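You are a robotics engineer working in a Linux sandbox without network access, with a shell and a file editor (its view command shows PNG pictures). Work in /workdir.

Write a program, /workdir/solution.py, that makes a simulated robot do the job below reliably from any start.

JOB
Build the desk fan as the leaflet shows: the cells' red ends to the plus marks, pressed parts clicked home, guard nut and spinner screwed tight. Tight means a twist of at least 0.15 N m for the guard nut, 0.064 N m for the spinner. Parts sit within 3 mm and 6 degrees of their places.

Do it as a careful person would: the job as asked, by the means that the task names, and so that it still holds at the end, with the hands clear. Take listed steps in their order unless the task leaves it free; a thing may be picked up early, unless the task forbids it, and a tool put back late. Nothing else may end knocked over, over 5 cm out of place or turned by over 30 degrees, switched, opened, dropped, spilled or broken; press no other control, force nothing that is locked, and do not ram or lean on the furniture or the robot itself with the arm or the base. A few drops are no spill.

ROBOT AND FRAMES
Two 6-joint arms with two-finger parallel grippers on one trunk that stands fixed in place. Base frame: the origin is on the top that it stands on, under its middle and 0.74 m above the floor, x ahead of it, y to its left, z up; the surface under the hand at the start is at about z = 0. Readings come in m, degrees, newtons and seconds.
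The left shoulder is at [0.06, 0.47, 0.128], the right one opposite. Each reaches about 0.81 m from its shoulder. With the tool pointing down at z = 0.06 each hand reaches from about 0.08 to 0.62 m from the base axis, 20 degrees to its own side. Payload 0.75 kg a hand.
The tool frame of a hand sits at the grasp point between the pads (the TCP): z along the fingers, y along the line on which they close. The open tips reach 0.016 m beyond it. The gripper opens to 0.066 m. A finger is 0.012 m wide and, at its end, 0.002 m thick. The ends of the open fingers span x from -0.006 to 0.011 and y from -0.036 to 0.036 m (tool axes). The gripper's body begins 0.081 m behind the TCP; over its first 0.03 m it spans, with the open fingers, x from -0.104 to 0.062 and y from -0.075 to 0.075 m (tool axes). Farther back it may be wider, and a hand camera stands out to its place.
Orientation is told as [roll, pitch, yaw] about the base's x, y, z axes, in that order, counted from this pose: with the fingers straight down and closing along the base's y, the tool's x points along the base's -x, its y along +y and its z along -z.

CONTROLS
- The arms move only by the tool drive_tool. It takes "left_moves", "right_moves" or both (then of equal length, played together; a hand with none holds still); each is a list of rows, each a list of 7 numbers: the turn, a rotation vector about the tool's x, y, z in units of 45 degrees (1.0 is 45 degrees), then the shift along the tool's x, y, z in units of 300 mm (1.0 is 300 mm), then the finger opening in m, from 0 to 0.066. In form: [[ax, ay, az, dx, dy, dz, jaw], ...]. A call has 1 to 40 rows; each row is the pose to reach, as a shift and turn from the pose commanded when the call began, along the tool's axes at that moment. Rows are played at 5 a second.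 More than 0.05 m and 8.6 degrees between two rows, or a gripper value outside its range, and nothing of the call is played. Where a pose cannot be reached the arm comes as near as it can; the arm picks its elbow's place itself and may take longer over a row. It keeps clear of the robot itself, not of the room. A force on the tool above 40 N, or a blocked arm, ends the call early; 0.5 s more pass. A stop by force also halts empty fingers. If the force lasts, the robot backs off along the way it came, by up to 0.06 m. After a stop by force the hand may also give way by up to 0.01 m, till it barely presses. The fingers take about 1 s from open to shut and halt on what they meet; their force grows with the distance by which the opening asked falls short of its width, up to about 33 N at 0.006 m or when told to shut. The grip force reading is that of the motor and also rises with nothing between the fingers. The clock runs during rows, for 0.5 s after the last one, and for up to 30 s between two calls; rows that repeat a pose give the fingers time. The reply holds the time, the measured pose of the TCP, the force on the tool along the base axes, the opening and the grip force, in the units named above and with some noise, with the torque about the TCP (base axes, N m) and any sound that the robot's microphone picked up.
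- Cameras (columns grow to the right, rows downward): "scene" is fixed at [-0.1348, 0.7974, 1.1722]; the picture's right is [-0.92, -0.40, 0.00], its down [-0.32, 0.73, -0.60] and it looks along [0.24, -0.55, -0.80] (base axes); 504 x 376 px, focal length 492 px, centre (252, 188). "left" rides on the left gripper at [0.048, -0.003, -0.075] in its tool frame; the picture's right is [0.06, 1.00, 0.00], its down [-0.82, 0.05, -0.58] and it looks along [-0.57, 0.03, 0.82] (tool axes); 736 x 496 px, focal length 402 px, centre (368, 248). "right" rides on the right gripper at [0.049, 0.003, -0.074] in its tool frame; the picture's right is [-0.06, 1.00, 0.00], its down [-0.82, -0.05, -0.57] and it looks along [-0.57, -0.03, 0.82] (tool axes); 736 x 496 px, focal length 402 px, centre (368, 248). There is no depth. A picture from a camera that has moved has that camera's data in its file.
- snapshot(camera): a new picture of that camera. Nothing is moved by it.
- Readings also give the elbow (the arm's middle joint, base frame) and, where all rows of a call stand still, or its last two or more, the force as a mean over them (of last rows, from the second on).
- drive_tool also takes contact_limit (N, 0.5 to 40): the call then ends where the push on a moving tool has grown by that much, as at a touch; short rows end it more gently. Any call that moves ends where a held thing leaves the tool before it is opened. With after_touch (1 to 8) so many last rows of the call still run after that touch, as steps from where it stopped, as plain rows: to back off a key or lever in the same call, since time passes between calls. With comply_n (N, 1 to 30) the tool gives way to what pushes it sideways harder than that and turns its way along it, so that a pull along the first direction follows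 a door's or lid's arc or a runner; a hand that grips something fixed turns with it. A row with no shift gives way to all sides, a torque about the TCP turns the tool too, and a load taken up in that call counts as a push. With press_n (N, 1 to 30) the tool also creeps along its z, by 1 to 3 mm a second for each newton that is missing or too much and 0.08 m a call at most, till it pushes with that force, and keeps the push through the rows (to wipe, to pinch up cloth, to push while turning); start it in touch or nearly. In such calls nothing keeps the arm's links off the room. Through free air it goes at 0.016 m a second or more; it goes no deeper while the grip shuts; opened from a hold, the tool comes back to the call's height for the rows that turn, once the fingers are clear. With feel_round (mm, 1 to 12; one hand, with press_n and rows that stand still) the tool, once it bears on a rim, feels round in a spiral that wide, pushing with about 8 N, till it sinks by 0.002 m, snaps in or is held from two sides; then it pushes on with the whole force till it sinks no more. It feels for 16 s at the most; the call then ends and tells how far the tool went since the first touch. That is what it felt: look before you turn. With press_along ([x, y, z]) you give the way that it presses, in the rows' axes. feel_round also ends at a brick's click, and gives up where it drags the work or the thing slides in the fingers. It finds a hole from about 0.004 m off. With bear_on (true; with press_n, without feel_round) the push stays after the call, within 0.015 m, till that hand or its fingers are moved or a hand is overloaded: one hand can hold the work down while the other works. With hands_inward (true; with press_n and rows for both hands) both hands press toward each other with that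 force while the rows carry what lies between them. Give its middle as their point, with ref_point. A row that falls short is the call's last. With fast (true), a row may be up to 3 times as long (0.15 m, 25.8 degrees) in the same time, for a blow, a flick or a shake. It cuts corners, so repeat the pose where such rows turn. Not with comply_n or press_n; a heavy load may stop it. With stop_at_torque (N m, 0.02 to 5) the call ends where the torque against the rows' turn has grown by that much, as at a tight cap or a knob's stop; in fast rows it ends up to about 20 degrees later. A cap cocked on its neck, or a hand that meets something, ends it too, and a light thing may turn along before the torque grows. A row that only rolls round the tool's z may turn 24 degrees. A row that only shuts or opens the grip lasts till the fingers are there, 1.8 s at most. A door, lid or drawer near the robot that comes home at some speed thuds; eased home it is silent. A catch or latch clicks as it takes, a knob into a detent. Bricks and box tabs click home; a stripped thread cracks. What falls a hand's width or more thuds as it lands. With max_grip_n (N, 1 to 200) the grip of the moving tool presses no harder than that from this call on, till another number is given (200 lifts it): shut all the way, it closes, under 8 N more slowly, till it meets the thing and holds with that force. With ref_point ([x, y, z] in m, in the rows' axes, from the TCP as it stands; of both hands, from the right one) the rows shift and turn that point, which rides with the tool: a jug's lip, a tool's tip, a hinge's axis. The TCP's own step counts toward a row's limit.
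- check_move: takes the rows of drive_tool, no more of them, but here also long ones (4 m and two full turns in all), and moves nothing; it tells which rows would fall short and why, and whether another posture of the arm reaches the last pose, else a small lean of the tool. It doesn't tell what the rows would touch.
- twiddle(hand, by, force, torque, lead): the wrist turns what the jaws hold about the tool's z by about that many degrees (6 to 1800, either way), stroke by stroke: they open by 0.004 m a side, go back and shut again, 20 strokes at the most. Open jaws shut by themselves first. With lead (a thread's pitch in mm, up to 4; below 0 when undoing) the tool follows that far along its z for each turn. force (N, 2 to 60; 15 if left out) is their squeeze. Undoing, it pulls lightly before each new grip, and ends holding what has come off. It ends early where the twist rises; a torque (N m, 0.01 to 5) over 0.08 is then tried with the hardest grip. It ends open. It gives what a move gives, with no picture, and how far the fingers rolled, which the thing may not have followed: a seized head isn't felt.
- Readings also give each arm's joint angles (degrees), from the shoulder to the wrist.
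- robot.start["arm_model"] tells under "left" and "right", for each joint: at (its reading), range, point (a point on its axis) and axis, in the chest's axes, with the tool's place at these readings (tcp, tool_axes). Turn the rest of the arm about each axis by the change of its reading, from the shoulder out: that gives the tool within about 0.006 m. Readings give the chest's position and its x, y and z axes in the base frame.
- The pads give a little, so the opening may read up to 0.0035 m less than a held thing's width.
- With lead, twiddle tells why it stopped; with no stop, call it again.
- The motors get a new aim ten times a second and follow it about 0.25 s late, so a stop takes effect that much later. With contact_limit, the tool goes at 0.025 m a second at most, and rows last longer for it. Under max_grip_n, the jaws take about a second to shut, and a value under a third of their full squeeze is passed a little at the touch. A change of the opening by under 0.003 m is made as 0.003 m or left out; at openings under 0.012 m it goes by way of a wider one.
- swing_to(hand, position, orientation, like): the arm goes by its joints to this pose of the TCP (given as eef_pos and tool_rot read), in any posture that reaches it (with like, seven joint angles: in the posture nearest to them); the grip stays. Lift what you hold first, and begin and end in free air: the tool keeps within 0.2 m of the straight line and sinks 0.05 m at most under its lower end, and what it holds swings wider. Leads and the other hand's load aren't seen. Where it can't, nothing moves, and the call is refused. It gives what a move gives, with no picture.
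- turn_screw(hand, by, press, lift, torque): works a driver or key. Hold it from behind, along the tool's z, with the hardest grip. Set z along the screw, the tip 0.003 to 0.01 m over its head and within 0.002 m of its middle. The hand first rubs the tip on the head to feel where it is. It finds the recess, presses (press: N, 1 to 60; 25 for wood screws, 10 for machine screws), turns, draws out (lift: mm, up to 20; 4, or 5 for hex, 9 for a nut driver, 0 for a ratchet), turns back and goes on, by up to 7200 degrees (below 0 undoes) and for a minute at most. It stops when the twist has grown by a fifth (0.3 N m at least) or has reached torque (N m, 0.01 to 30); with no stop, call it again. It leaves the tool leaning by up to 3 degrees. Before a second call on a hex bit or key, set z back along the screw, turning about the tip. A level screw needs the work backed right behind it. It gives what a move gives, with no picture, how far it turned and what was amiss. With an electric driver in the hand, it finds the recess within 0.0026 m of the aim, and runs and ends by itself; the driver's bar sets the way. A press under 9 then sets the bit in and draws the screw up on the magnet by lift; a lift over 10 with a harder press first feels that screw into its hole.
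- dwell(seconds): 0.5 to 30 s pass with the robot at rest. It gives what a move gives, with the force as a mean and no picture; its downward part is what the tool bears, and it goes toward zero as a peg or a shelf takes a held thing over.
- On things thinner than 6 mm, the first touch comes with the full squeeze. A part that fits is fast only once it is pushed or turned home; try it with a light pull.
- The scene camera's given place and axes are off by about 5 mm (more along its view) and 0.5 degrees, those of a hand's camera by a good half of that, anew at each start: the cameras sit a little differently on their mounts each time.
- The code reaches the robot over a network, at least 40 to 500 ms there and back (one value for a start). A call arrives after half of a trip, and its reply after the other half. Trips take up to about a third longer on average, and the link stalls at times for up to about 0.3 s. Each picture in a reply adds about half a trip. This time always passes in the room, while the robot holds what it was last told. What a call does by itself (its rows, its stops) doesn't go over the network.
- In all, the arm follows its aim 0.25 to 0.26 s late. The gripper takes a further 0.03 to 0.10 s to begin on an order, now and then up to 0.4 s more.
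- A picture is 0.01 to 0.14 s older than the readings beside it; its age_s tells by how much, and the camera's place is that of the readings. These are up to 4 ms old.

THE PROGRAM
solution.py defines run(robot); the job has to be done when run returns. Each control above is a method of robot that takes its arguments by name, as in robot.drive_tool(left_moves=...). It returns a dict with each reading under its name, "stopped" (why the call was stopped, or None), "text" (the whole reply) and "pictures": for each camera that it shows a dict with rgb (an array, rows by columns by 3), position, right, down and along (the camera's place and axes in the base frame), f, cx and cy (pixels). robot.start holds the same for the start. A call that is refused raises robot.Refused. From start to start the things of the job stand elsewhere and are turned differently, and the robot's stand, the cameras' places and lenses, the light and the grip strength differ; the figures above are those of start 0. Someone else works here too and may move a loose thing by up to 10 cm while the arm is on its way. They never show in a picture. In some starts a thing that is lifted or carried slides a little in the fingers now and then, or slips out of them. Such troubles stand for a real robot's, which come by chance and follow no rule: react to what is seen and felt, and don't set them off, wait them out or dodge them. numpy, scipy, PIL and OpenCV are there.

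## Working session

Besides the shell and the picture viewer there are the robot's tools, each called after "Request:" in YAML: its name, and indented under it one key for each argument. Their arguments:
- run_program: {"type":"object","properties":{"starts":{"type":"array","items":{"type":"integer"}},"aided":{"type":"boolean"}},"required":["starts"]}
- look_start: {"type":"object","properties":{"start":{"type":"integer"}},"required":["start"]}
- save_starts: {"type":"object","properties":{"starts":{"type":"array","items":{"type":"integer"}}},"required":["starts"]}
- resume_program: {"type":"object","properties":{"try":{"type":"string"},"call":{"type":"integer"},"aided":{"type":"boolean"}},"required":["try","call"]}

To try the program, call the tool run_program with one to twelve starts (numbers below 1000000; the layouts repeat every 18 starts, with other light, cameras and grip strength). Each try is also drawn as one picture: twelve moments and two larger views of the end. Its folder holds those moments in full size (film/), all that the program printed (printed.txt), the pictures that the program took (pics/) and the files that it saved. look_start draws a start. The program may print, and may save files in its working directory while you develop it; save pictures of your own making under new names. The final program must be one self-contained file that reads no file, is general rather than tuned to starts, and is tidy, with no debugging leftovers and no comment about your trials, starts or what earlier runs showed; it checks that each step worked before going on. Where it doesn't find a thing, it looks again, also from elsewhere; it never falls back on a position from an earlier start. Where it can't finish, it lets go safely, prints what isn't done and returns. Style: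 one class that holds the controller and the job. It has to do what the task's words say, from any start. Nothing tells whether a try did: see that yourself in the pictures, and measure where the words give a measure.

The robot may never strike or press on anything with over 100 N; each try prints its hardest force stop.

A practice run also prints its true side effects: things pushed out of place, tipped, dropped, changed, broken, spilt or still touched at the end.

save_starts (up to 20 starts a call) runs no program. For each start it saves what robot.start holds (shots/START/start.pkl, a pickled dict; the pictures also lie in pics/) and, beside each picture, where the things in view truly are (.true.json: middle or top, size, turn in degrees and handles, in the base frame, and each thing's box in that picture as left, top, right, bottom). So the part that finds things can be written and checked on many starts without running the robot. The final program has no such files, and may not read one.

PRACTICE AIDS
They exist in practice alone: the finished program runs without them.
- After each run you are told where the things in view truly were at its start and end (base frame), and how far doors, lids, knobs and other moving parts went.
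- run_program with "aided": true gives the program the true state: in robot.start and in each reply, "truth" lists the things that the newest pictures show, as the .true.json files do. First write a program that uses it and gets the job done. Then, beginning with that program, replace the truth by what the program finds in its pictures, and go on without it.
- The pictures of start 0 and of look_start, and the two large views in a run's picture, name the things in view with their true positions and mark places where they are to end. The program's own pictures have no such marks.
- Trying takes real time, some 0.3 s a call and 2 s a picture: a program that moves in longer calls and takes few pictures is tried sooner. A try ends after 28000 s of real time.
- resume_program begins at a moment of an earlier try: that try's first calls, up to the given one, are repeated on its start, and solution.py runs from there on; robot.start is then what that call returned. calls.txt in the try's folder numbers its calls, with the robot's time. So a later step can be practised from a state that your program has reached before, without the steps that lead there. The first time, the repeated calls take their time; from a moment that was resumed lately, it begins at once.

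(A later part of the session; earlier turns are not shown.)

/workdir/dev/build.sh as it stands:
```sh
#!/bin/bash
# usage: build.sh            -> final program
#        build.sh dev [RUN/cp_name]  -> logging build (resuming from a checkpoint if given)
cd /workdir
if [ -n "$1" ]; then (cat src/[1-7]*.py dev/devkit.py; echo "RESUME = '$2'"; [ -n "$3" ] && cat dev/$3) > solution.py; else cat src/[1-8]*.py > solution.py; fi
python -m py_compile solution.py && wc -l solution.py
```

```bash
cd /workdir; sed -n 261,510p src/70_job.py; cat src/80_run.py; cat dev/devkit.py
```

```text
            raise Setback(f"the {part.name} sits askew")

    def twist(self, arm):
        """The torque in N m that holds the wrist back, its own friction included."""
        return -self.read_tool(arm.name)[:3, 2] @ self.reply[arm.name + "_moment"]

    def nudge(self, arm):
        self.roll(arm, 3)
        return self.twist(arm)

    def screw_grip(self, arm, part):
        """The upright tool on the part's axis, its wrist turned back for a stroke."""
        tool = raised(self.place_of(part), part.rise + part.kind.grips[0].tips[2, 3] + TIPS[2, 3]) @ DOWN
        return tool @ rot_z(STROKE[0] - solve(arm.name, tool)[5])

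    def stroke(self, arm, part, friction):
        """Turns the gripped part as far as the wrist goes, and tells whether it has come tight.

        Pressing down keeps the foot from turning along."""
        needed = friction + part.kind.thread[1]
        while self.read_joints(arm)[5] < STROKE[1] - 5:
            self.push(arm, 6)
            free = self.roll(arm, STROKE[1] - self.read_joints(arm)[5], pace=8, stop_at_torque=0.04)
            if free and self.twist(arm) < friction + 0.05:
                break
            self.push(arm, 9)
            twists = [0.0]
            while len(twists) < 9 or (twists[-1] > needed - 0.05 and self.read_joints(arm)[5] < JOINT_RANGE[1, 5]):
                twists.append(self.nudge(arm))
                if min(twists[-2:]) > needed:
                    return True
        return False

    def screw(self, part):
        """Turns a threaded part down, stroke by stroke, until it is tight on its seat."""
        arm = max(self.free_arms(part.pose[:3, 3]), key=lambda arm: slack(arm, self.screw_grip(arm, part)) - 5 * arm.parked)
        wide, friction = part.kind.grips[0].width + part.kind.opening - 1, None
        arm.jaw = wide
        self.travel(arm, raised(self.screw_grip(arm, part), 25))
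        for _ in range(14):
            if self.watch_fan(self.look(arm), part).share > 0.6:
                part.rise = max((part.rise + part.pose[2, 3] - self.fitted("pod")[0].pose[2, 3]
                                 + self.fitted("pod")[0].seat[2, 3] - part.seat[2, 3]) / 2, 0)
            self.sink(arm, self.screw_grip(arm, part))
            self.set_jaw(arm, 0)
            self.push(arm, 3)
            if abs(self.gap(arm) + 1.5 - part.kind.grips[0].width) > 3:
                self.set_jaw(arm, wide)
                self.verify(arm, part)
                raise Setback(f"the fingers have not got hold of the {part.name}")
            if friction is None:
                self.push(arm, 9)
                friction = min(np.median([self.nudge(arm) for _ in range(5)]), 0.15)
            tight = self.stroke(arm, part, friction)
            part.rise = max(part.rise - (self.read_joints(arm)[5] - STROKE[0]) / 360 * part.kind.thread[0], 0)
            self.push(arm, 0)
            self.set_jaw(arm, wide)
            self.glide(arm, raised(self.tool(arm), 5), free=False)
            if tight:
                break
            self.roll(arm, STROKE[0] - self.read_joints(arm)[5])
        else:
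            raise Setback(f"the {part.name} does not come tight")
        part.rise = 0.0
        self.rise(arm, 40)
        self.verify(arm, part)

    def clicks_due(self):
        return sum(part.kind.clicks for part in self.fan) - self.clicks

    def press(self, part):
        """Sets the finger tips on a part and presses on it until nothing is left to click home."""
        def tool(arm, up=0):
            top = raised(self.place_of(part), part.rise + part.kind.top[1] + up)
            facing = wrap(bearing(top[:3, 3] - SHOULDERS[arm.name]) - yaw_of(top))
            return top @ rot_z(180 * (abs(facing) > 90) if part.kind.period else facing) @ DOWN @ inverse(TIPS)

        arm = max(self.arms, key=lambda arm: min(slack(arm, tool(arm, 25)), 10) - arm.parked)
        arm.jaw = part.kind.top[0]
        self.travel(arm, tool(arm, 25))
        self.watch_fan(self.look(arm))
        self.sink(arm, tool(arm, 3))
        self.creep(arm, tool(arm, -0.5), free=False)
        for force in np.linspace(4, 31, 7):
            if self.clicks_due() > 0:
                self.push(arm, force, tool(arm))
        self.push(arm, 0)
        self.rise(arm, 30)

    def stances(self, clip):
        """The level poses, as seen from the clip's place, that have one finger tip over the clip and one under its ear."""
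        place, guard = self.place_of(clip), self.fitted("back guard")[0]
        things = self.loose() + self.fixtures
        for arm, heading, flip in product(self.arms, range(0, 360, 5), (90, -90)):
            stance = shift(z=3) @ rot_z(heading) @ rot_y(90) @ rot_z(flip) @ shift(z=1.5) @ inverse(TIPS)
            tools = [place @ stance @ shift(z=-back) for back in (0, 50)]
            reach = min(slack(arm, tool, LEVEL_RANGE) for tool in tools)
            if reach > 0:
                balls = hand_balls(PINCH_GAP)
                beside = (distances(guard.kind.blocks[:1], guard.pose, carry(tools[0], balls[:, :3]) * (1, 1, 0)) - balls[:, 3]).min()
                room = min(self.clearance(tool, PINCH_GAP, things) for tool in tools)
                yield min(reach, 10) + 4 * min(beside, 5) + min(room, 30), arm, stance

    def pinch(self, clip):
        """Squeezes a clip home between the fingers. A push from above would lever the pod out or tip the fan."""
        _, arm, stance = max(self.stances(clip), key=lambda option: option[0])

        def tool(back):
            return self.place_of(clip) @ stance @ shift(z=-back)

        arm.jaw = PINCH_GAP
        self.travel(arm, tool(50))
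        for back in (20, 0):
            self.watch_fan(self.look(arm))
            self.glide(arm, tool(back))
            for _ in range(6):
                if norm(self.miss(arm, tool(back))) > 0.7:
                    self.trim(arm, tool(back), movers=(0, 3, 4))
        self.set_jaw(arm, 0)
        self.play(arm, [arm.aim] * 3)
        self.set_jaw(arm, PINCH_GAP)
        self.glide(arm, tool(50), speed=20)
        clip.rise = 0.0

    def make_fast(self):
        """Presses the newest part home, and whatever may have come apart, until every click has been heard."""
        newest = self.fan[-1]
        axial = [p for p in self.fan[1:] if norm((p.seat - on_axis(0))[:2, 3]) < 1][-1:]
        for part in [newest] + [p for p in axial + self.fitted("clip") if p is not newest]:
            if self.clicks_due() > 0:
                (self.pinch if part.name == "clip" else self.press)(part)
        if self.clicks_due() > 0:
            self.verify(self.free_arms(newest.pose[:3, 3])[0], newest)
        self.clicks += self.clicks_due()

    # ------------------------------------------------------------ the steps

    def survey(self):
        """Finds the parts, the leaflet and what else is on the mat, and calibrates the arms on the way."""
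        sweeps = [self.sweep(arm, DETOURS[self.sweeps % len(DETOURS)]) for arm in self.arms]
        views, self.sweeps = sweeps[0] + sweeps[1], self.sweeps + 1
        for view in sweeps[0][:2] + sweeps[1][:2]:
            self.sight_fingers(view)
        self.recalibrate(views)
        for names in (["foot"], ["back guard", "front guard", "propeller"], ["pod", "yoke", "lid", "cell", "cap"],
                      ["nut", "spinner", "knob", "clip"]):
            self.take_stock(views, self.missing(names))
        if self.missing():
            raise Setback("not found: " + ", ".join(self.missing()))
        bare, covered = np.any([read_mat(view, self.parts) for view in views], axis=0)
        self.fixtures, leaflet = find_fixtures(covered & ~bare), find_leaflet(covered & ~bare)
        if leaflet:
            self.walls = [wedge(*leaflet), np.array([[-1, 0, 0, leaflet[0] + 185]])]

    def choose_site(self):
        """Where to build: in reach of both hands, with the guards' ears pointing ahead, and with little in the way."""
        options = []
        for x, y, yaw in product(range(220, 291, 10), range(-30, 41, 5), (180, 0)):
            site = shift(x, y) @ rot_z(yaw) @ inverse(on_axis(0))
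            far = max(norm(shoulder[:2] - (x, y)) for shoulder in SHOULDERS.values())
            if far < 532:
                room = min([apart(imagined("foot", site), fixture) for fixture in self.fixtures] + [8])
                moves = sum(1 + p.kind.radius / 30 for p in self.parts if p.name != "foot" and self.hinders(p, site))
                options.append((moves - 3 * room + norm(IDEAL_AXIS - (x, y)) / 25 + (yaw == 0), site))
        return min(options, key=lambda option: option[0])[1]

    def place_foot(self):
        """Clears the site, stands the foot on it, and calibrates both arms closely there."""
        foot = next(p for p in self.parts if p.name == "foot")
        if self.site is None:
            self.site = self.choose_site()
        for part in sorted(self.parts, key=lambda part: not self.holder(part)):
            if self.holder(part) or (part is not foot and self.hinders(part, self.site)):
                self.relocate(part)
        if not alike(foot, self.site, 8, 6):
            self.relocate(foot)
        if not alike(foot, self.site, 15, 10):
            raise Setback("the foot has not got to the site")
        for arm in sorted(self.arms, key=lambda arm: arm.parked):
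            finds = [self.sight(view, foot, 40) for view in self.look_round(arm, foot.pose[:3, 3], 190)]
            if sum(found.good and alike(foot, found.pose, 8, 3) for found in finds) < 2:
                self.lose(foot, "is not on the site")
            self.note(foot, finds)
        self.recalibrate()
        foot.seat = np.eye(4)
        self.fan.append(foot)

    def fetch(self, name, seat):
        """Brings a part of that kind to the seat. One that an earlier try has left askew or in the hand is gripped anew."""
        goal = self.fan[0].pose @ seat
        part = min((p for p in self.parts if p.name == name and all(p is not q for q in self.fan)),
                   key=lambda p: norm((p.pose - goal)[:2, 3]) * (not self.holder(p)))
        if part.seat is not None:
            if not self.holder(part) and self.seated(self.free_arms(goal[:3, 3])[0], part):
                self.fan.append(part)
                return
            self.relocate(part)
        arm = self.take(part, [goal])
        if arm is None:
            self.relocate(part)
            raise Setback(f"the {name} has to be gripped anew")
        self.approach(arm, seat)
        self.insert(arm)

    def install(self, name, index):
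        if len(self.fitted(name)) <= index:
            self.fetch(name, KIT[name].seats[index])
        if KIT[name].thread:
            self.screw(self.fan[-1])
        self.make_fast()

    def recover(self):
        """Gets the hands clear after a setback, and finds what has been lost."""
        for arm in self.arms:
            if not arm.parked and self.tool(arm)[2, 3] < 210:
                if not arm.part:
                    self.set_jaw(arm, self.gap(arm) + 6)
                with suppress(Setback):
                    self.rise(arm, 30)
        if self.last_seen is not None and self.missing():
            self.search()

    def persist(self, label, method, *arguments):
        self.tried = []
        for attempt in range(8):
            try:
                if attempt:
                    self.recover()
                getattr(self, method)(*arguments)
                return True
            except (Setback, self.robot.Refused) as trouble:
                print(f"Trouble with {label}: {trouble}.")
        return False

    def build(self):
        while self.steps and self.persist(*self.steps[0]):
            self.steps.pop(0)
        for arm in self.arms:
            for _ in range(3):
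                with suppress(Setback, self.robot.Refused):
                    if arm.part:
                        self.relocate(arm.part)
                    self.park(arm)
        print("Not done: " + ", ".join(step[0] for step in self.steps) + "." if self.steps else "The fan is built.")

def run(robot):
    FanBuilder(robot).build()
# ---- dev only
import pickle, time, sys, os, traceback
np.set_printoptions(suppress=True, linewidth=200, precision=1)
cv2.setNumThreads(1)
TRUE = {'weighted foot':'foot','long cell':'cell','battery lid':'lid','speed knob':'knob','yoke':'yoke','motor pod':'pod','back guard':'back guard','guard nut':'nut','three-blade propeller':'propeller','spinner':'spinner','front guard':'front guard','rim clip':'clip','centre cap':'cap'}
OUT = open('dev.txt', 'a')
def tp(t): return shift(t['centre'][0]*1000, t['centre'][1]*1000, 0) @ rot_z(t['yaw'])
class Spy:
    def __init__(s, robot): s._r = robot; s.start = robot.start; s.Refused = robot.Refused; s.n = 0; s.shot = None; s.log = []
    def __getattr__(s, name):
        def f(**kw):
            s.n += 1
            try: r = getattr(s._r, name)(**kw)
            except s.Refused as e: print('   #%d %s REFUSED %s' % (s.n, name, str(e)[:200]), file=OUT, flush=True); raise
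            if name == 'snapshot': s.shot = r
            else: s.log.append((s.n, name, kw, {k: v for k, v in r.items() if k not in ('pictures', 'truth', 'text')}))
            extra = {k: v for k, v in r.items() if v and not (k.startswith(('left_', 'right_', 'chest', 'stopped in')) or 'joints allow' in k or k in ('text', 'clock', 'pictures', 'truth', 'stops so far'))}
            if extra and name != 'snapshot' or 'heard' in extra: print('   #%d %s %s' % (s.n, name, str(extra)[:260]), file=OUT, flush=True)
            return r
        return f
class Dev(FanBuilder):
    met = 0
    def __init__(s, robot, resume=None):
        s.shots = 0; s.tag = ''; s.t0 = time.time(); s.detail = False
        if resume: s.robot = Spy(robot); s.restore('/workdir/runs/%s.pkl' % resume); s.call('dwell', seconds=0.5); s.robot.n = s.calls + 1
        else: super().__init__(Spy(robot))
    def look(s, arm):
        v = super().look(arm); s.shots += 1; v.name = '%03d_%s_%s' % (s.shots, arm.name[0], s.tag); v.truth = s.robot.shot.get('truth')
        p = s.robot.shot['pictures'][arm.name]; v.raw = p['rgb']
        pickle.dump(dict(pic=p, arm={k: x for k, x in vars(arm).items() if k != 'part'}, held=arm.part and arm.part.name, joints=v.joints, gap=v.gap, truth=v.truth, n=s.robot.n,
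                         parts=[(q.name, 'fitted' if any(q is f for f in s.fan) else 'loose', q.pose, q.seat, q.rise) for q in s.parts], fan=[q.name for q in s.fan], tools={a.name: s.tool(a) for a in s.arms}), open(v.name + '.pkl', 'wb'))
        return v
    def say(s, *a): print('[%d t%.0f r%.0f p%d]' % (s.robot.n, s.reply['clock'], time.time() - s.t0, s.shots), *[round(float(x), 2) if isinstance(x, float) else x for x in a], file=OUT, flush=True)
    def checkpoint(s, name):
        s.calls = s.robot.n; kinds = [p.kind for p in s.parts]
        for p in s.parts: p.kind = None
        pickle.dump({k: v for k, v in vars(s).items() if k not in ('robot', 'reply', 't0')}, open('cp_%s.pkl' % name, 'wb'))
        for p, k in zip(s.parts, kinds): p.kind = k
        s.say('=====', name)
    def restore(s, path):
        vars(s).update(pickle.load(open(path, 'rb')))
        for p in s.parts: p.kind = KIT[p.name]
        for a in s.arms: a.balance = getattr(a, 'balance', np.ones(3))
    def persist(s, label, method, *a):
        s.tag = ''.join(map(str, a)).replace(' ', '') or method; s.checkpoint(s.tag); ok = super().persist(label, method, *a); s.truths(); return ok
    def recover(s): s.say('RECOVER after', s.why); return super().recover()
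    def true_pose(s, part):
        c = [t for t in (s.robot.shot or {}).get('truth') or [] if TRUE.get(t['name']) == part.name]
        return min(c, key=lambda t: norm((tp(t) - part.pose)[:2, 3])) if c else None
    def truths(s):
        T = (s.robot.shot or {}).get('truth') or []; f = [t for t in T if t['name'] == 'weighted foot']
        if f and s.fan:
            F = inverse(tp(f[0])); s.say('  truth foot', f[0]['centre'][:2], f[0]['yaw'], [(TRUE[t['name']], *carry(F, 1000 * np.array(t['centre'])).round().astype(int).tolist(), round(wrap(t['yaw'] - f[0]['yaw']))) for t in T if TRUE.get(t['name']) in [p.name for p in s.fan[-2:]] and t is not f[0] and norm(carry(F, 1000 * np.array(t['centre']))[:2]) < 100])
    def survey(s):
        super().survey(); s.say('walls', [int(w[0, 3]) for w in s.walls], 'fixtures', [np.r_[f.pose[:2, 3], 2 * f.kind.blocks[0, 2:4]].astype(int).tolist() for f in s.fixtures])
    def choose_site(s):
        t = super().choose_site(); s.say('site', (t @ on_axis(0))[:2, 3], yaw_of(t), [p.name for p in s.parts if p.name != 'foot' and s.hinders(p, t)]); return t
    def recalibrate(s, views=()):
        super().recalibrate(views)
        if not views: s.say('calib', *[a.offsets for a in s.arms], max(x.misfit for x in s.sightings))
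    def take_stock(s, views, names):
        n = len(s.parts); super().take_stock(views, names)
        if s.site is not None: s.say('stock', names, [(p.name, p.pose[:3, 3].round()) for p in s.parts[n:]])
    def choose(s, part, goals):
        p = super().choose(part, goals)
        s.say('choose', part.name, part.pose[:3, 3], *(['NONE'] if p is None else [p.arm.name, 'lean %.0f gap %.0f score %.1f' % (180 - tilt_of(p.grasp), p.gap, p.score), 'q', solve(p.arm.name, part.pose @ p.grasp).round()]), *['met', s.met] * bool(s.met)); s.met = 0; return p
    def sight(s, view, thing, reach=0):
        f = super().sight(view, thing, reach)
        if s.site is not None and hasattr(thing, 'name'): s.say('  sight', thing.name, '%.2f %.2f %d' % (f.share, f.outline, f.count), '' if f.good else 'BAD', twist_of(inverse(thing.pose) @ f.pose)[[0, 1, 5]])
        return f
    def measure_grip(s, view, again=True):
        g = view.arm.grip; f = super().measure_grip(view, again)
        s.say('  held %.2f %d' % (f.share, f.count), twist_of(inverse(TIPS) @ view.arm.grip @ inverse(g) @ TIPS), 'gap', view.gap); return f
    def sight_fan(s, view, doubtful=None):
        global fit
        old = s.fan[0].pose; keep = fit; got = []
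        def spy(*a, **k): got.append(keep(*a, **k)); return got[-1]
        fit = spy
        try: r = super().sight_fan(view, doubtful)
        finally: fit = keep
        names = [p.name for p in s.fan] + ['?']
        s.say('  fan', '' if r else 'NOMATCH', ' '.join('%s %.2f/%d' % (n[:5], f.share, f.count) for n, f in zip(names, got[0]) if f.count > 15), twist_of(inverse(old) @ s.fan[0].pose)[[0, 1, 2, 5]],
              *(['miss', doubtful.name, twist_of(inverse(raised(s.place_of(doubtful), doubtful.rise)) @ doubtful.pose), 'rise', float(doubtful.rise)] if doubtful is not None else []))
        return r
    def offs(s, arm):
        if arm.part and arm.part.seat is not None:
            return (s.tool(arm) @ arm.grip - s.place_of(arm.part))[:3, 3]
    def sink(s, arm, goal, **k):
        n = s.robot.n; super().sink(arm, goal, **k)
        if s.robot.n - n > 9: s.say('  sink', s.robot.n - n, (s.tool(arm) - goal)[:3, 3])
    def creep(s, arm, goal, free=True):
        r = super().creep(arm, goal, free)
        if not free and s.offs(arm) is not None: s.trail = getattr(s, 'trail', []) + ['%.1f(%.1f)' % (s.offs(arm)[2], norm(s.offs(arm)[:2]))]
        return r
    def push(s, arm, force, over=None, along=-UP):
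        r = super().push(arm, force, over, along)
        if over is not None:
            s.say('  push', arm.name[0], force, s.offs(arm) if s.offs(arm) is not None else (s.tool(arm) - over)[:3, 3], 'F', np.round(s.reply[arm.name + '_ft_force']), ' '.join(getattr(s, 'trail', []))); s.trail = []
        return r
    def twist(s, arm):
        m = super().twist(arm); key = s.robot.n
        if getattr(s, 'twisted', None) != key: s.twisted = key; s.twists = getattr(s, 'twists', []) + ['%.0f:%.2f' % (s.read_joints(arm)[5], m)]
        return m
    def stroke(s, arm, part, friction):
        z = s.tool(arm)[:3, 3]; r = super().stroke(arm, part, friction); s.say('  stroke', r, float(friction), ' '.join(s.twists), s.tool(arm)[:3, 3] - z); s.twists = []; return r
    def press(s, part): s.say('press', part.name, s.clicks_due()); super().press(part); s.say('pressed', s.clicks_due())
    def pinch(s, part): s.say('pinch', s.clicks_due()); s.detail = True; super().pinch(part); s.detail = False; s.say('pinched', s.clicks_due())
    def trim(s, arm, goal, movers=(0, 4), free=True):
        m = s.miss(arm, goal); super().trim(arm, goal, movers, free)
        if s.detail: s.say('  trim', m, s.miss(arm, goal), 'q', s.joints(arm).round(), 'sag', arm.sag)
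        if not free: s.trail = getattr(s, 'trail', []) + ['t(%.1f)' % norm(s.miss(arm, goal)[:2])]
    def set_jaw(s, arm, width):
        t = s.tool(arm); super().set_jaw(arm, width)
        if s.detail: s.say('  jaw', float(s.gap(arm)), 'moved', (s.tool(arm) - t)[:3, 3], 'F', np.round(s.reply[arm.name + '_ft_force']), s.reply[arm.name + '_finger_force'])
    def meets_itself(s, arm, tool):
        r = super().meets_itself(arm, tool)
        if r: s.met = getattr(s, 'met', 0) + 1
        return r
_init = Setback.__init__
def _note(e, *a): _init(e, *a); Dev.why = a[0]; print('   SETBACK', a[0], file=OUT, flush=True)
Setback.__init__ = _note; Dev.why = ''
def run(robot):
    s = Dev(robot, RESUME)
    try: s.build()
    except Exception: traceback.print_exc(file=OUT); OUT.flush(); raise
    finally: s.say('END', s.steps[:1], 'cpu', time.process_time()); pickle.dump(s.robot.log, open('log.pkl', 'wb'))
```

```bash
cd /workdir; dev/build.sh dev; python -m pyflakes solution.py 2>&1 | head; cat dev/off.py; cat dev/summ.sh; df -h /workdir | tail -1; du -sh runs
```

```text
2265 solution.py
python3.13: No module named pyflakes
from nv import *
for _f in sorted(glob.glob('/workdir/src/[67]*.py')): pass
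exec(compile(open('/workdir/src/60_builder.py').read()+open('/workdir/src/70_job.py').read(),'job','exec'))
def offline(run,name):
    s=object.__new__(FanBuilder); vars(s).update(cp(run,name)); s.tried=[]
    for p in s.parts: p.kind=KIT[p.name]
    return s
#!/bin/bash
# summ.sh RUN : short account of each start of a run
cd /workdir/runs
for d in $1*; do echo "== $d"; grep -E "SETBACK|Traceback|Error|END|REFUSED|pop|thud|crack|site |stopped|stock" $d/dev.txt | cut -c1-${2:-150} | head -${3:-25}; done
/dev/vda        252G  7.9G   74G  10% /
6.4G	runs
```

Request:
run_program:
  starts: [271,278,279,281,283,286,275,277]
  aided: true

```text
start 271: the program ran to its end; ended at 1916 s after 1082 calls; force stops 0; side effects: none; picture: runs/030_start271/film.png
truly, at the start (base frame, m): weighted foot middle [0.365, 0.081, 0.017], turned -87.0 degrees; back guard middle [0.415, 0.255, 0.022], turned -90.0 degrees; three-blade propeller middle [0.492, 0.447, 0.01], turned -124.0 degrees; front guard middle [0.415, -0.115, 0.021], turned -90.0 degrees; long cell middle [0.21, -0.132, 0.009], turned 143.0 degrees; long cell middle [0.268, 0.359, 0.009], turned 100.0 degrees; battery lid middle [0.208, 0.068, 0.009], turned -46.0 degrees; speed knob middle [0.172, 0.219, 0.007], turned 117.0 degrees; yoke middle [0.515, -0.281, 0.029], turned 164.0 degrees; motor pod middle [0.294, -0.214, 0.044], turned 99.0 degrees; guard nut middle [0.489, -0.388, 0.006], turned -138.0 degrees; spinner middle [0.393, -0.243, 0.008], turned -105.0 degrees; rim clip middle [0.214, -0.308, 0.007], turned -2.0 degrees; rim clip middle [0.435, -0.264, 0.007], turned -15.0 degrees; centre cap middle [0.158, -0.205, 0.005], turned -63.0 degrees; long cell rest middle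 [0.275, 0.205, 0.004], turned -90.0 degrees
truly, at the end (base frame, m): weighted foot middle [0.251, 0.032, 0.017], turned 178.0 degrees; back guard middle [0.249, -0.001, 0.114], turned 178.0 degrees; three-blade propeller middle [0.246, 0.001, 0.119], turned 58.0 degrees; front guard middle [0.249, -0.001, 0.145], turned 178.0 degrees; battery lid middle [0.252, 0.062, 0.024], turned -2.0 degrees; speed knob middle [0.201, -0.02, 0.029], turned 94.0 degrees; yoke middle [0.25, -0.001, 0.05], turned 178.0 degrees; motor pod middle [0.25, -0.001, 0.092], turned -2.0 degrees; guard nut middle [0.25, -0.001, 0.101], turned -104.0 degrees; spinner middle [0.25, -0.001, 0.137], turned -62.0 degrees; rim clip middle [0.173, 0.002, 0.135], turned -42.0 degrees; rim clip middle [0.326, -0.004, 0.135], turned -37.0 degrees; centre cap middle [0.249, -0.001, 0.165], turned -50.0 degrees; scent pad middle [0.31, 0.58, 0.005], turned -90.0 degrees; scent cap middle [0.365, 0.615, 0.007], turned -90.0 degrees; speed wheel middle [0.31, 0.65, 0.006], turned -90.0 degrees
Trouble with fitting the cell: the cell does not go in.
Trouble with fitting the propeller: the propeller is not where it was.
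The fan is built.

start 278: the program ran to its end; ended at 324 s after 172 calls; force stops 0; side effects: none; picture: runs/030_start278/film.png
truly, at the start (base frame, m): weighted foot middle [0.373, 0.076, 0.017], turned -4.0 degrees; back guard middle [0.415, 0.255, 0.022], turned -90.0 degrees; three-blade propeller middle [0.373, 0.47, 0.01], turned -154.0 degrees; front guard middle [0.397, -0.116, 0.021], turned 93.0 degrees; long cell middle [0.239, -0.007, 0.009], turned -171.0 degrees; long cell middle [0.096, 0.349, 0.009], turned 115.0 degrees; battery lid middle [0.219, 0.306, 0.009], turned -38.0 degrees; speed knob middle [0.254, 0.404, 0.007], turned -64.0 degrees; yoke middle [0.097, -0.217, 0.029], turned -6.0 degrees; motor pod middle [0.499, -0.337, 0.044], turned -109.0 degrees; guard nut middle [0.17, -0.169, 0.006], turned 176.0 degrees; spinner middle [0.428, -0.243, 0.008], turned -82.0 degrees; rim clip middle [0.342, -0.38, 0.007], turned -129.0 degrees; rim clip middle [0.359, -0.238, 0.007], turned 120.0 degrees; centre cap middle [0.104, 0.011, 0.005], turned 165.0 degrees; long cell rest middle [0.275, 0.205, 0.004], turned -90.0 degrees
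truly, at the end (base frame, m): weighted foot middle [0.257, 0.033, 0.017], turned 178.0 degrees; back guard middle [0.415, 0.255, 0.022], turned -90.0 degrees; three-blade propeller middle [0.373, 0.47, 0.01], turned -154.0 degrees; front guard middle [0.397, -0.116, 0.021], turned 93.0 degrees; long cell middle [0.259, 0.076, 0.019], turned 179.0 degrees; long cell middle [0.143, 0.236, 0.009], turned 115.0 degrees; battery lid middle [0.219, 0.306, 0.009], turned -38.0 degrees; speed knob middle [0.254, 0.404, 0.007], turned -64.0 degrees; yoke middle [0.097, -0.217, 0.029], turned -6.0 degrees; motor pod middle [0.499, -0.337, 0.044], turned -109.0 degrees; guard nut middle [0.17, -0.169, 0.006], turned 176.0 degrees; spinner middle [0.428, -0.243, 0.008], turned -82.0 degrees; rim clip middle [0.342, -0.38, 0.007], turned -129.0 degrees; rim clip middle [0.359, -0.238, 0.007], turned 120.0 degrees; centre cap middle [0.104, 0.011, 0.005], turned 165.0 degrees; scent pad middle [0.31, 0.58, 0.005], turned -90.0 degrees
Trouble with fitting the second cell: the cell has tipped in the fingers.
Trouble with fitting the second cell: the cell has tipped in the fingers.
Trouble with fitting the second cell: the cell has tipped in the fingers.
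Trouble with fitting the second cell: the cell has tipped in the fingers.
Trouble with fitting the second cell: the cell has tipped in the fingers.
Trouble with fitting the second cell: the cell has tipped in the fingers.
Trouble with fitting the second cell: the cell has tipped in the fingers.
Trouble with fitting the second cell: the cell has tipped in the fingers.
Not done: fitting the second cell, fitting the lid, fitting the knob, fitting the yoke, fitting the pod, fitting the back guard, fitting the nut, fitting the propeller, fitting the spinner, fitting the front guard, fitting the clip, fitting the second clip, fitting the cap.

start 279: the program ran to its end; ended at 1873 s after 1066 calls; force stops 0; side effects: none; picture: runs/030_start279/film.png
truly, at the start (base frame, m): weighted foot middle [0.365, 0.026, 0.017], turned -98.0 degrees; back guard middle [0.465, 0.205, 0.022], turned -90.0 degrees; three-blade propeller middle [0.561, 0.434, 0.01], turned 77.0 degrees; front guard middle [0.437, -0.183, 0.021], turned -92.0 degrees; long cell middle [0.299, 0.409, 0.009], turned 176.0 degrees; long cell middle [0.351, 0.261, 0.009], turned 179.0 degrees; battery lid middle [0.217, 0.074, 0.009], turned 4.0 degrees; speed knob middle [0.224, 0.145, 0.007], turned 136.0 degrees; yoke middle [0.224, -0.126, 0.029], turned -4.0 degrees; motor pod middle [0.376, -0.458, 0.044], turned -30.0 degrees; guard nut middle [0.536, -0.329, 0.006], turned 59.0 degrees; spinner middle [0.307, -0.192, 0.008], turned -138.0 degrees; rim clip middle [0.302, -0.323, 0.007], turned -129.0 degrees; rim clip middle [0.49, -0.053, 0.007], turned 107.0 degrees; centre cap middle [0.444, -0.328, 0.005], turned -131.0 degrees; yoke rest middle [0.325, -0.115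, 0.006], turned -90.0 degrees
truly, at the end (base frame, m): weighted foot middle [0.238, 0.038, 0.017], turned 178.0 degrees; back guard middle [0.237, 0.005, 0.114], turned 177.0 degrees; three-blade propeller middle [0.233, 0.007, 0.119], turned 59.0 degrees; front guard middle [0.237, 0.005, 0.145], turned -3.0 degrees; battery lid middle [0.239, 0.068, 0.024], turned -2.0 degrees; yoke middle [0.237, 0.005, 0.05], turned -2.0 degrees; motor pod middle [0.237, 0.005, 0.092], turned -2.0 degrees; guard nut middle [0.237, 0.005, 0.101], turned 74.0 degrees; spinner middle [0.237, 0.005, 0.137], turned -135.0 degrees; rim clip middle [0.314, 0.001, 0.135], turned -171.0 degrees; rim clip middle [0.16, 0.009, 0.135], turned 65.0 degrees; centre cap middle [0.237, 0.005, 0.165], turned -73.0 degrees; scent cap middle [0.415, 0.565, 0.007], turned -90.0 degrees; short cell middle [0.37, 0.675, 0.013], turned -90.0 degrees; back grille middle [0.495, 0.58, 0.015], turned -90.0 degrees; short cell rest middle [0.37, 0.675, 0.004], turned 0.0 degrees
Trouble with fitting the front guard: the front guard does not go in.
The fan is built.

start 281: the program ran to its end; ended at 2167 s after 1266 calls; force stops 0; side effects: none; picture: runs/030_start281/film.png
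truly, at the start (base frame, m): weighted foot middle [0.384, 0.011, 0.017], turned -90.0 degrees; back guard middle [0.455, 0.238, 0.022], turned -88.0 degrees; three-blade propeller middle [0.547, 0.448, 0.01], turned 36.0 degrees; front guard middle [0.451, -0.173, 0.021], turned -97.0 degrees; long cell middle [0.493, -0.017, 0.009], turned -98.0 degrees; long cell middle [0.181, 0.067, 0.009], turned -22.0 degrees; battery lid middle [0.206, 0.356, 0.009], turned 23.0 degrees; speed knob middle [0.268, 0.221, 0.007], turned -177.0 degrees; yoke middle [0.41, -0.319, 0.029], turned -106.0 degrees; motor pod middle [0.211, -0.278, 0.044], turned -71.0 degrees; guard nut middle [0.228, -0.384, 0.006], turned -164.0 degrees; spinner middle [0.305, -0.27, 0.008], turned -120.0 degrees; rim clip middle [0.328, -0.228, 0.007], turned -12.0 degrees; rim clip middle [0.574, -0.257, 0.007], turned -91.0 degrees; centre cap middle [0.566, -0.335, 0.005], turned -148.0 degrees; long cell rest middle [0.325, 0.155, 0.004], turned -90.0 degrees
truly, at the end (base frame, m): weighted foot middle [0.214, -0.047, 0.017], turned -4.0 degrees; back guard middle [0.216, -0.013, 0.114], turned 176.0 degrees; three-blade propeller middle [0.219, -0.016, 0.119], turned -124.0 degrees; front guard middle [0.215, -0.013, 0.145], turned 176.0 degrees; battery lid middle [0.211, -0.077, 0.024], turned 176.0 degrees; speed knob middle [0.265, 0.004, 0.029], turned 160.0 degrees; yoke middle [0.216, -0.014, 0.05], turned 176.0 degrees; motor pod middle [0.216, -0.014, 0.092], turned 176.0 degrees; guard nut middle [0.216, -0.014, 0.101], turned -114.0 degrees; spinner middle [0.216, -0.014, 0.137], turned -144.0 degrees; rim clip middle [0.293, -0.018, 0.135], turned -56.0 degrees; rim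 clip middle [0.139, -0.009, 0.135], turned -114.0 degrees; centre cap middle [0.215, -0.013, 0.165], turned -91.0 degrees; scent pad middle [0.36, 0.53, 0.005], turned -90.0 degrees; back grille middle [0.495, 0.58, 0.015], turned -90.0 degrees; long cell rest middle [0.325, 0.155, 0.004], turned -90.0 degrees
Trouble with fitting the cell: the cell does not go in.
Trouble with fitting the cell: the cell does not go in.
Trouble with fitting the cell: the fan had moved.
Trouble with fitting the cell: the left hand does not get to its place.
Trouble with fitting the pod: the pod is not where it was.
Trouble with fitting the nut: the nut is not where it was.
The fan is built.

start 283: the program ran to its end; ended at 1829 s after 1109 calls; force stops 3, the hardest at 40 N; side effects: none; picture: runs/030_start283/film.png
truly, at the start (base frame, m): weighted foot middle [0.403, 0.028, 0.017], turned -98.0 degrees; back guard middle [0.451, 0.209, 0.022], turned -87.0 degrees; three-blade propeller middle [0.513, 0.402, 0.01], turned 150.0 degrees; front guard middle [0.452, -0.17, 0.021], turned -89.0 degrees; long cell middle [0.197, -0.003, 0.009], turned -37.0 degrees; long cell middle [0.282, 0.425, 0.009], turned 131.0 degrees; battery lid middle [0.198, 0.292, 0.009], turned 109.0 degrees; speed knob middle [0.254, 0.17, 0.007], turned 73.0 degrees; yoke middle [0.244, -0.125, 0.029], turned 135.0 degrees; motor pod middle [0.13, -0.173, 0.044], turned 39.0 degrees; guard nut middle [0.568, -0.248, 0.006], turned -97.0 degrees; spinner middle [0.251, -0.212, 0.008], turned -19.0 degrees; rim clip middle [0.296, -0.459, 0.007], turned 50.0 degrees; rim clip middle [0.414, -0.477, 0.007], turned -136.0 degrees; centre cap middle [0.429, -0.312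, 0.005], turned -152.0 degrees; long cell rest middle [0.325, 0.155, 0.004], turned -90.0 degrees
truly, at the end (base frame, m): weighted foot middle [0.25, 0.033, 0.017], turned 175.0 degrees; back guard middle [0.247, 0.001, 0.114], turned 175.0 degrees; three-blade propeller middle [0.247, -0.004, 0.119], turned 175.0 degrees; front guard middle [0.248, 0.001, 0.145], turned -5.0 degrees; battery lid middle [0.253, 0.063, 0.024], turned 175.0 degrees; speed knob middle [0.197, -0.016, 0.029], turned 49.0 degrees; yoke middle [0.247, 0.001, 0.05], turned -5.0 degrees; motor pod middle [0.247, 0.001, 0.092], turned -5.0 degrees; rim clip middle [0.17, 0.007, 0.135], turned -136.0 degrees; rim clip middle [0.324, -0.006, 0.135], turned -146.0 degrees; centre cap middle [0.248, 0.001, 0.165], turned -95.0 degrees; scent pad middle [0.36, 0.53, 0.005], turned -90.0 degrees; speed wheel middle [0.36, 0.6, 0.006], turned -90.0 degrees; scent cap middle [0.415, 0.565, 0.007], turned -90.0 degrees; short cell middle [0.37, 0.675, 0.013], turned -90.0 degrees; short cell rest middle [0.37, 0.675, 0.004], turned 0.0 degrees
Trouble with placing the foot: the right arm was held up on its way.
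Trouble with placing the foot: the right arm was held up on its way.
Trouble with fitting the second cell: the fan had moved.
The fan is built.

start 286: the program ran to its end; ended at 2216 s after 1145 calls; force stops 3, the hardest at 40 N; side effects: none; picture: runs/030_start286/film.png
truly, at the start (base frame, m): weighted foot middle [0.444, 0.002, 0.017], turned -93.0 degrees; back guard middle [0.465, 0.205, 0.022], turned -90.0 degrees; three-blade propeller middle [0.509, 0.446, 0.01], turned -45.0 degrees; front guard middle [0.438, -0.193, 0.021], turned -95.0 degrees; long cell middle [0.197, 0.238, 0.009], turned -69.0 degrees; long cell middle [0.19, 0.138, 0.009], turned 165.0 degrees; battery lid middle [0.18, -0.006, 0.009], turned 5.0 degrees; speed knob middle [0.323, 0.005, 0.007], turned -126.0 degrees; yoke middle [0.169, -0.218, 0.029], turned -68.0 degrees; motor pod middle [0.238, -0.118, 0.044], turned -22.0 degrees; guard nut middle [0.292, -0.344, 0.006], turned 60.0 degrees; spinner middle [0.208, -0.305, 0.008], turned 3.0 degrees; rim clip middle [0.494, -0.35, 0.007], turned -137.0 degrees; rim clip middle [0.238, -0.213, 0.007], turned 107.0 degrees; centre cap middle [0.604, -0.264, 0.005], turned 13.0 degrees; long cell rest middle [0.325, 0.155, 0.004], turned -90.0 degrees
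truly, at the end (base frame, m): weighted foot middle [0.224, 0.024, 0.017], turned 178.0 degrees; back guard middle [0.224, -0.009, 0.114], turned 178.0 degrees; three-blade propeller middle [0.227, -0.006, 0.119], turned -62.0 degrees; front guard middle [0.224, -0.009, 0.145], turned 178.0 degrees; battery lid middle [0.225, 0.054, 0.024], turned -2.0 degrees; speed knob middle [0.175, -0.028, 0.029], turned -165.0 degrees; yoke middle [0.223, -0.008, 0.05], turned 178.0 degrees; motor pod middle [0.223, -0.008, 0.092], turned -2.0 degrees; guard nut middle [0.223, -0.008, 0.101], turned 96.0 degrees; spinner middle [0.223, -0.008, 0.137], turned 28.0 degrees; rim clip middle [0.301, -0.012, 0.135], turned 20.0 degrees; rim clip middle [0.147, -0.006, 0.135], turned 43.0 degrees; centre cap middle [0.224, -0.009, 0.165], turned 74.0 degrees; scent cap middle [0.415, 0.565, 0.007], turned -90.0 degrees; short cell middle [0.37, 0.675, 0.013], turned -90.0 degrees; back grille middle [0.495, 0.58, 0.015], turned -90.0 degrees
Trouble with placing the foot: the left arm was held up on its way.
Trouble with placing the foot: the left arm was held up on its way.
Trouble with placing the foot: the foot is not on the site.
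The fan is built.

start 275: the program ran to its end; ended at 2112 s after 1178 calls; force stops 11, the hardest at 57 N; side effects: df back is still touched; df nut is still touched; picture: runs/030_start275/film.png
truly, at the start (base frame, m): weighted foot middle [0.15, 0.071, 0.017], turned 6.0 degrees; back guard middle [0.406, 0.25, 0.022], turned -89.0 degrees; three-blade propeller middle [0.326, 0.472, 0.01], turned 86.0 degrees; front guard middle [0.415, -0.115, 0.021], turned -90.0 degrees; long cell middle [0.213, 0.499, 0.009], turned -108.0 degrees; long cell middle [0.181, 0.234, 0.009], turned -121.0 degrees; battery lid middle [0.426, 0.077, 0.009], turned -105.0 degrees; speed knob middle [0.233, 0.382, 0.007], turned -114.0 degrees; yoke middle [0.317, 0.072, 0.029], turned 4.0 degrees; motor pod middle [0.335, -0.258, 0.044], turned -101.0 degrees; guard nut middle [0.599, -0.236, 0.006], turned -115.0 degrees; spinner middle [0.287, -0.392, 0.008], turned 151.0 degrees; rim clip middle [0.324, -0.344, 0.007], turned 96.0 degrees; rim clip middle [0.549, -0.228, 0.007], turned -178.0 degrees; centre cap middle [0.387, -0.427, 0.005], turned -112.0 degrees; yoke rest middle [0.275, -0.065, 0.006], turned -90.0 degrees
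truly, at the end (base frame, m): weighted foot middle [0.349, 0.106, 0.017], turned -46.0 degrees; back guard middle [0.358, 0.117, 0.109], turned -45.0 degrees; three-blade propeller middle [0.326, 0.472, 0.01], turned 86.0 degrees; front guard middle [0.415, -0.115, 0.021], turned -90.0 degrees; battery lid middle [0.327, 0.085, 0.024], turned 134.0 degrees; speed knob middle [0.421, 0.109, 0.029], turned -63.0 degrees; yoke middle [0.373, 0.129, 0.05], turned -46.0 degrees; motor pod middle [0.359, 0.117, 0.087], turned 135.0 degrees; guard nut middle [0.358, 0.117, 0.097], turned 48.0 degrees; spinner middle [0.287, -0.392, 0.008], turned 151.0 degrees; rim clip middle [0.324, -0.344, 0.007], turned 96.0 degrees; rim clip middle [0.549, -0.228, 0.007], turned -178.0 degrees; centre cap middle [0.387, -0.427, 0.005], turned -112.0 degrees; long cell rest middle [0.265, 0.213, 0.004], turned -94.0 degrees; yoke rest middle [0.275, -0.065, 0.006], turned -90.0 degrees; desk fan leaflet middle [0.589, 0.07, 0.133], turned -90.0 degrees
Trouble with fitting the cell: the cell does not go in.
Trouble with fitting the cell: the fan had moved.
Trouble with fitting the second cell: the left arm was held up on its way.
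Trouble with fitting the second cell: the left arm was held up on its way.
Trouble with fitting the second cell: the fan had moved.
Trouble with fitting the back guard: the back guard sits askew.
Trouble with fitting the back guard: the back guard does not go in.
Trouble with fitting the back guard: the back guard sits askew.
Trouble with fitting the back guard: the back guard sits askew.
Trouble with fitting the back guard: the back guard sits askew.
Trouble with fitting the nut: the nut sits askew.
Trouble with fitting the nut: the left arm was held up on its way.
Trouble with fitting the nut: the left arm was held up on its way.
Trouble with fitting the nut: the left arm was held up on its way.
Trouble with fitting the nut: the left arm was held up on its way.
Trouble with fitting the nut: the left arm was held up on its way.
Trouble with fitting the nut: the left arm was held up on its way.
Trouble with fitting the nut: the left arm was held up on its way.
Not done: fitting the nut, fitting the propeller, fitting the spinner, fitting the front guard, fitting the clip, fitting the second clip, fitting the cap.

start 277: the program ran to its end; ended at 1915 s after 1060 calls; force stops 0; side effects: none; picture: runs/030_start277/film.png
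truly, at the start (base frame, m): weighted foot middle [0.338, 0.08, 0.017], turned 80.0 degrees; back guard middle [0.415, 0.255, 0.022], turned -90.0 degrees; three-blade propeller middle [0.345, 0.481, 0.01], turned 77.0 degrees; front guard middle [0.398, -0.116, 0.021], turned -98.0 degrees; long cell middle [0.255, 0.205, 0.013], turned -90.0 degrees; long cell middle [0.147, 0.071, 0.009], turned -97.0 degrees; battery lid middle [0.242, 0.289, 0.009], turned -171.0 degrees; speed knob middle [0.216, 0.12, 0.007], turned -179.0 degrees; yoke middle [0.287, -0.285, 0.029], turned 104.0 degrees; motor pod middle [0.203, -0.303, 0.044], turned -82.0 degrees; guard nut middle [0.359, -0.307, 0.006], turned 106.0 degrees; spinner middle [0.556, -0.281, 0.008], turned 78.0 degrees; rim clip middle [0.239, -0.429, 0.007], turned 38.0 degrees; rim clip middle [0.336, -0.248, 0.007], turned 42.0 degrees; centre cap middle [0.211, 0.013, 0.005], turned -84.0 degrees; yoke rest middle [0.275, -0.065, 0.006], turned -90.0 degrees
truly, at the end (base frame, m): weighted foot middle [0.252, 0.041, 0.017], turned 178.0 degrees; back guard middle [0.251, 0.008, 0.114], turned 179.0 degrees; three-blade propeller middle [0.248, 0.01, 0.119], turned 61.0 degrees; front guard middle [0.251, 0.008, 0.145], turned 179.0 degrees; battery lid middle [0.253, 0.071, 0.024], turned 178.0 degrees; speed knob middle [0.203, -0.012, 0.029], turned 160.0 degrees; yoke middle [0.251, 0.008, 0.05], turned -2.0 degrees; motor pod middle [0.251, 0.008, 0.092], turned 178.0 degrees; guard nut middle [0.251, 0.008, 0.101], turned 134.0 degrees; spinner middle [0.251, 0.008, 0.137], turned 79.0 degrees; rim clip middle [0.328, 0.006, 0.135], turned -163.0 degrees; rim clip middle [0.174, 0.01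, 0.135], turned -176.0 degrees; centre cap middle [0.251, 0.008, 0.165], turned 149.0 degrees; long cell rest middle [0.275, 0.205, 0.004], turned -90.0 degrees; short cell middle [0.32, 0.725, 0.013], turned -90.0 degrees; yoke rest middle [0.275, -0.065, 0.006], turned -90.0 degrees
Trouble with fitting the cell: the cell is not where it was.
Trouble with fitting the nut: the nut is not where it was.
The fan is built.
```

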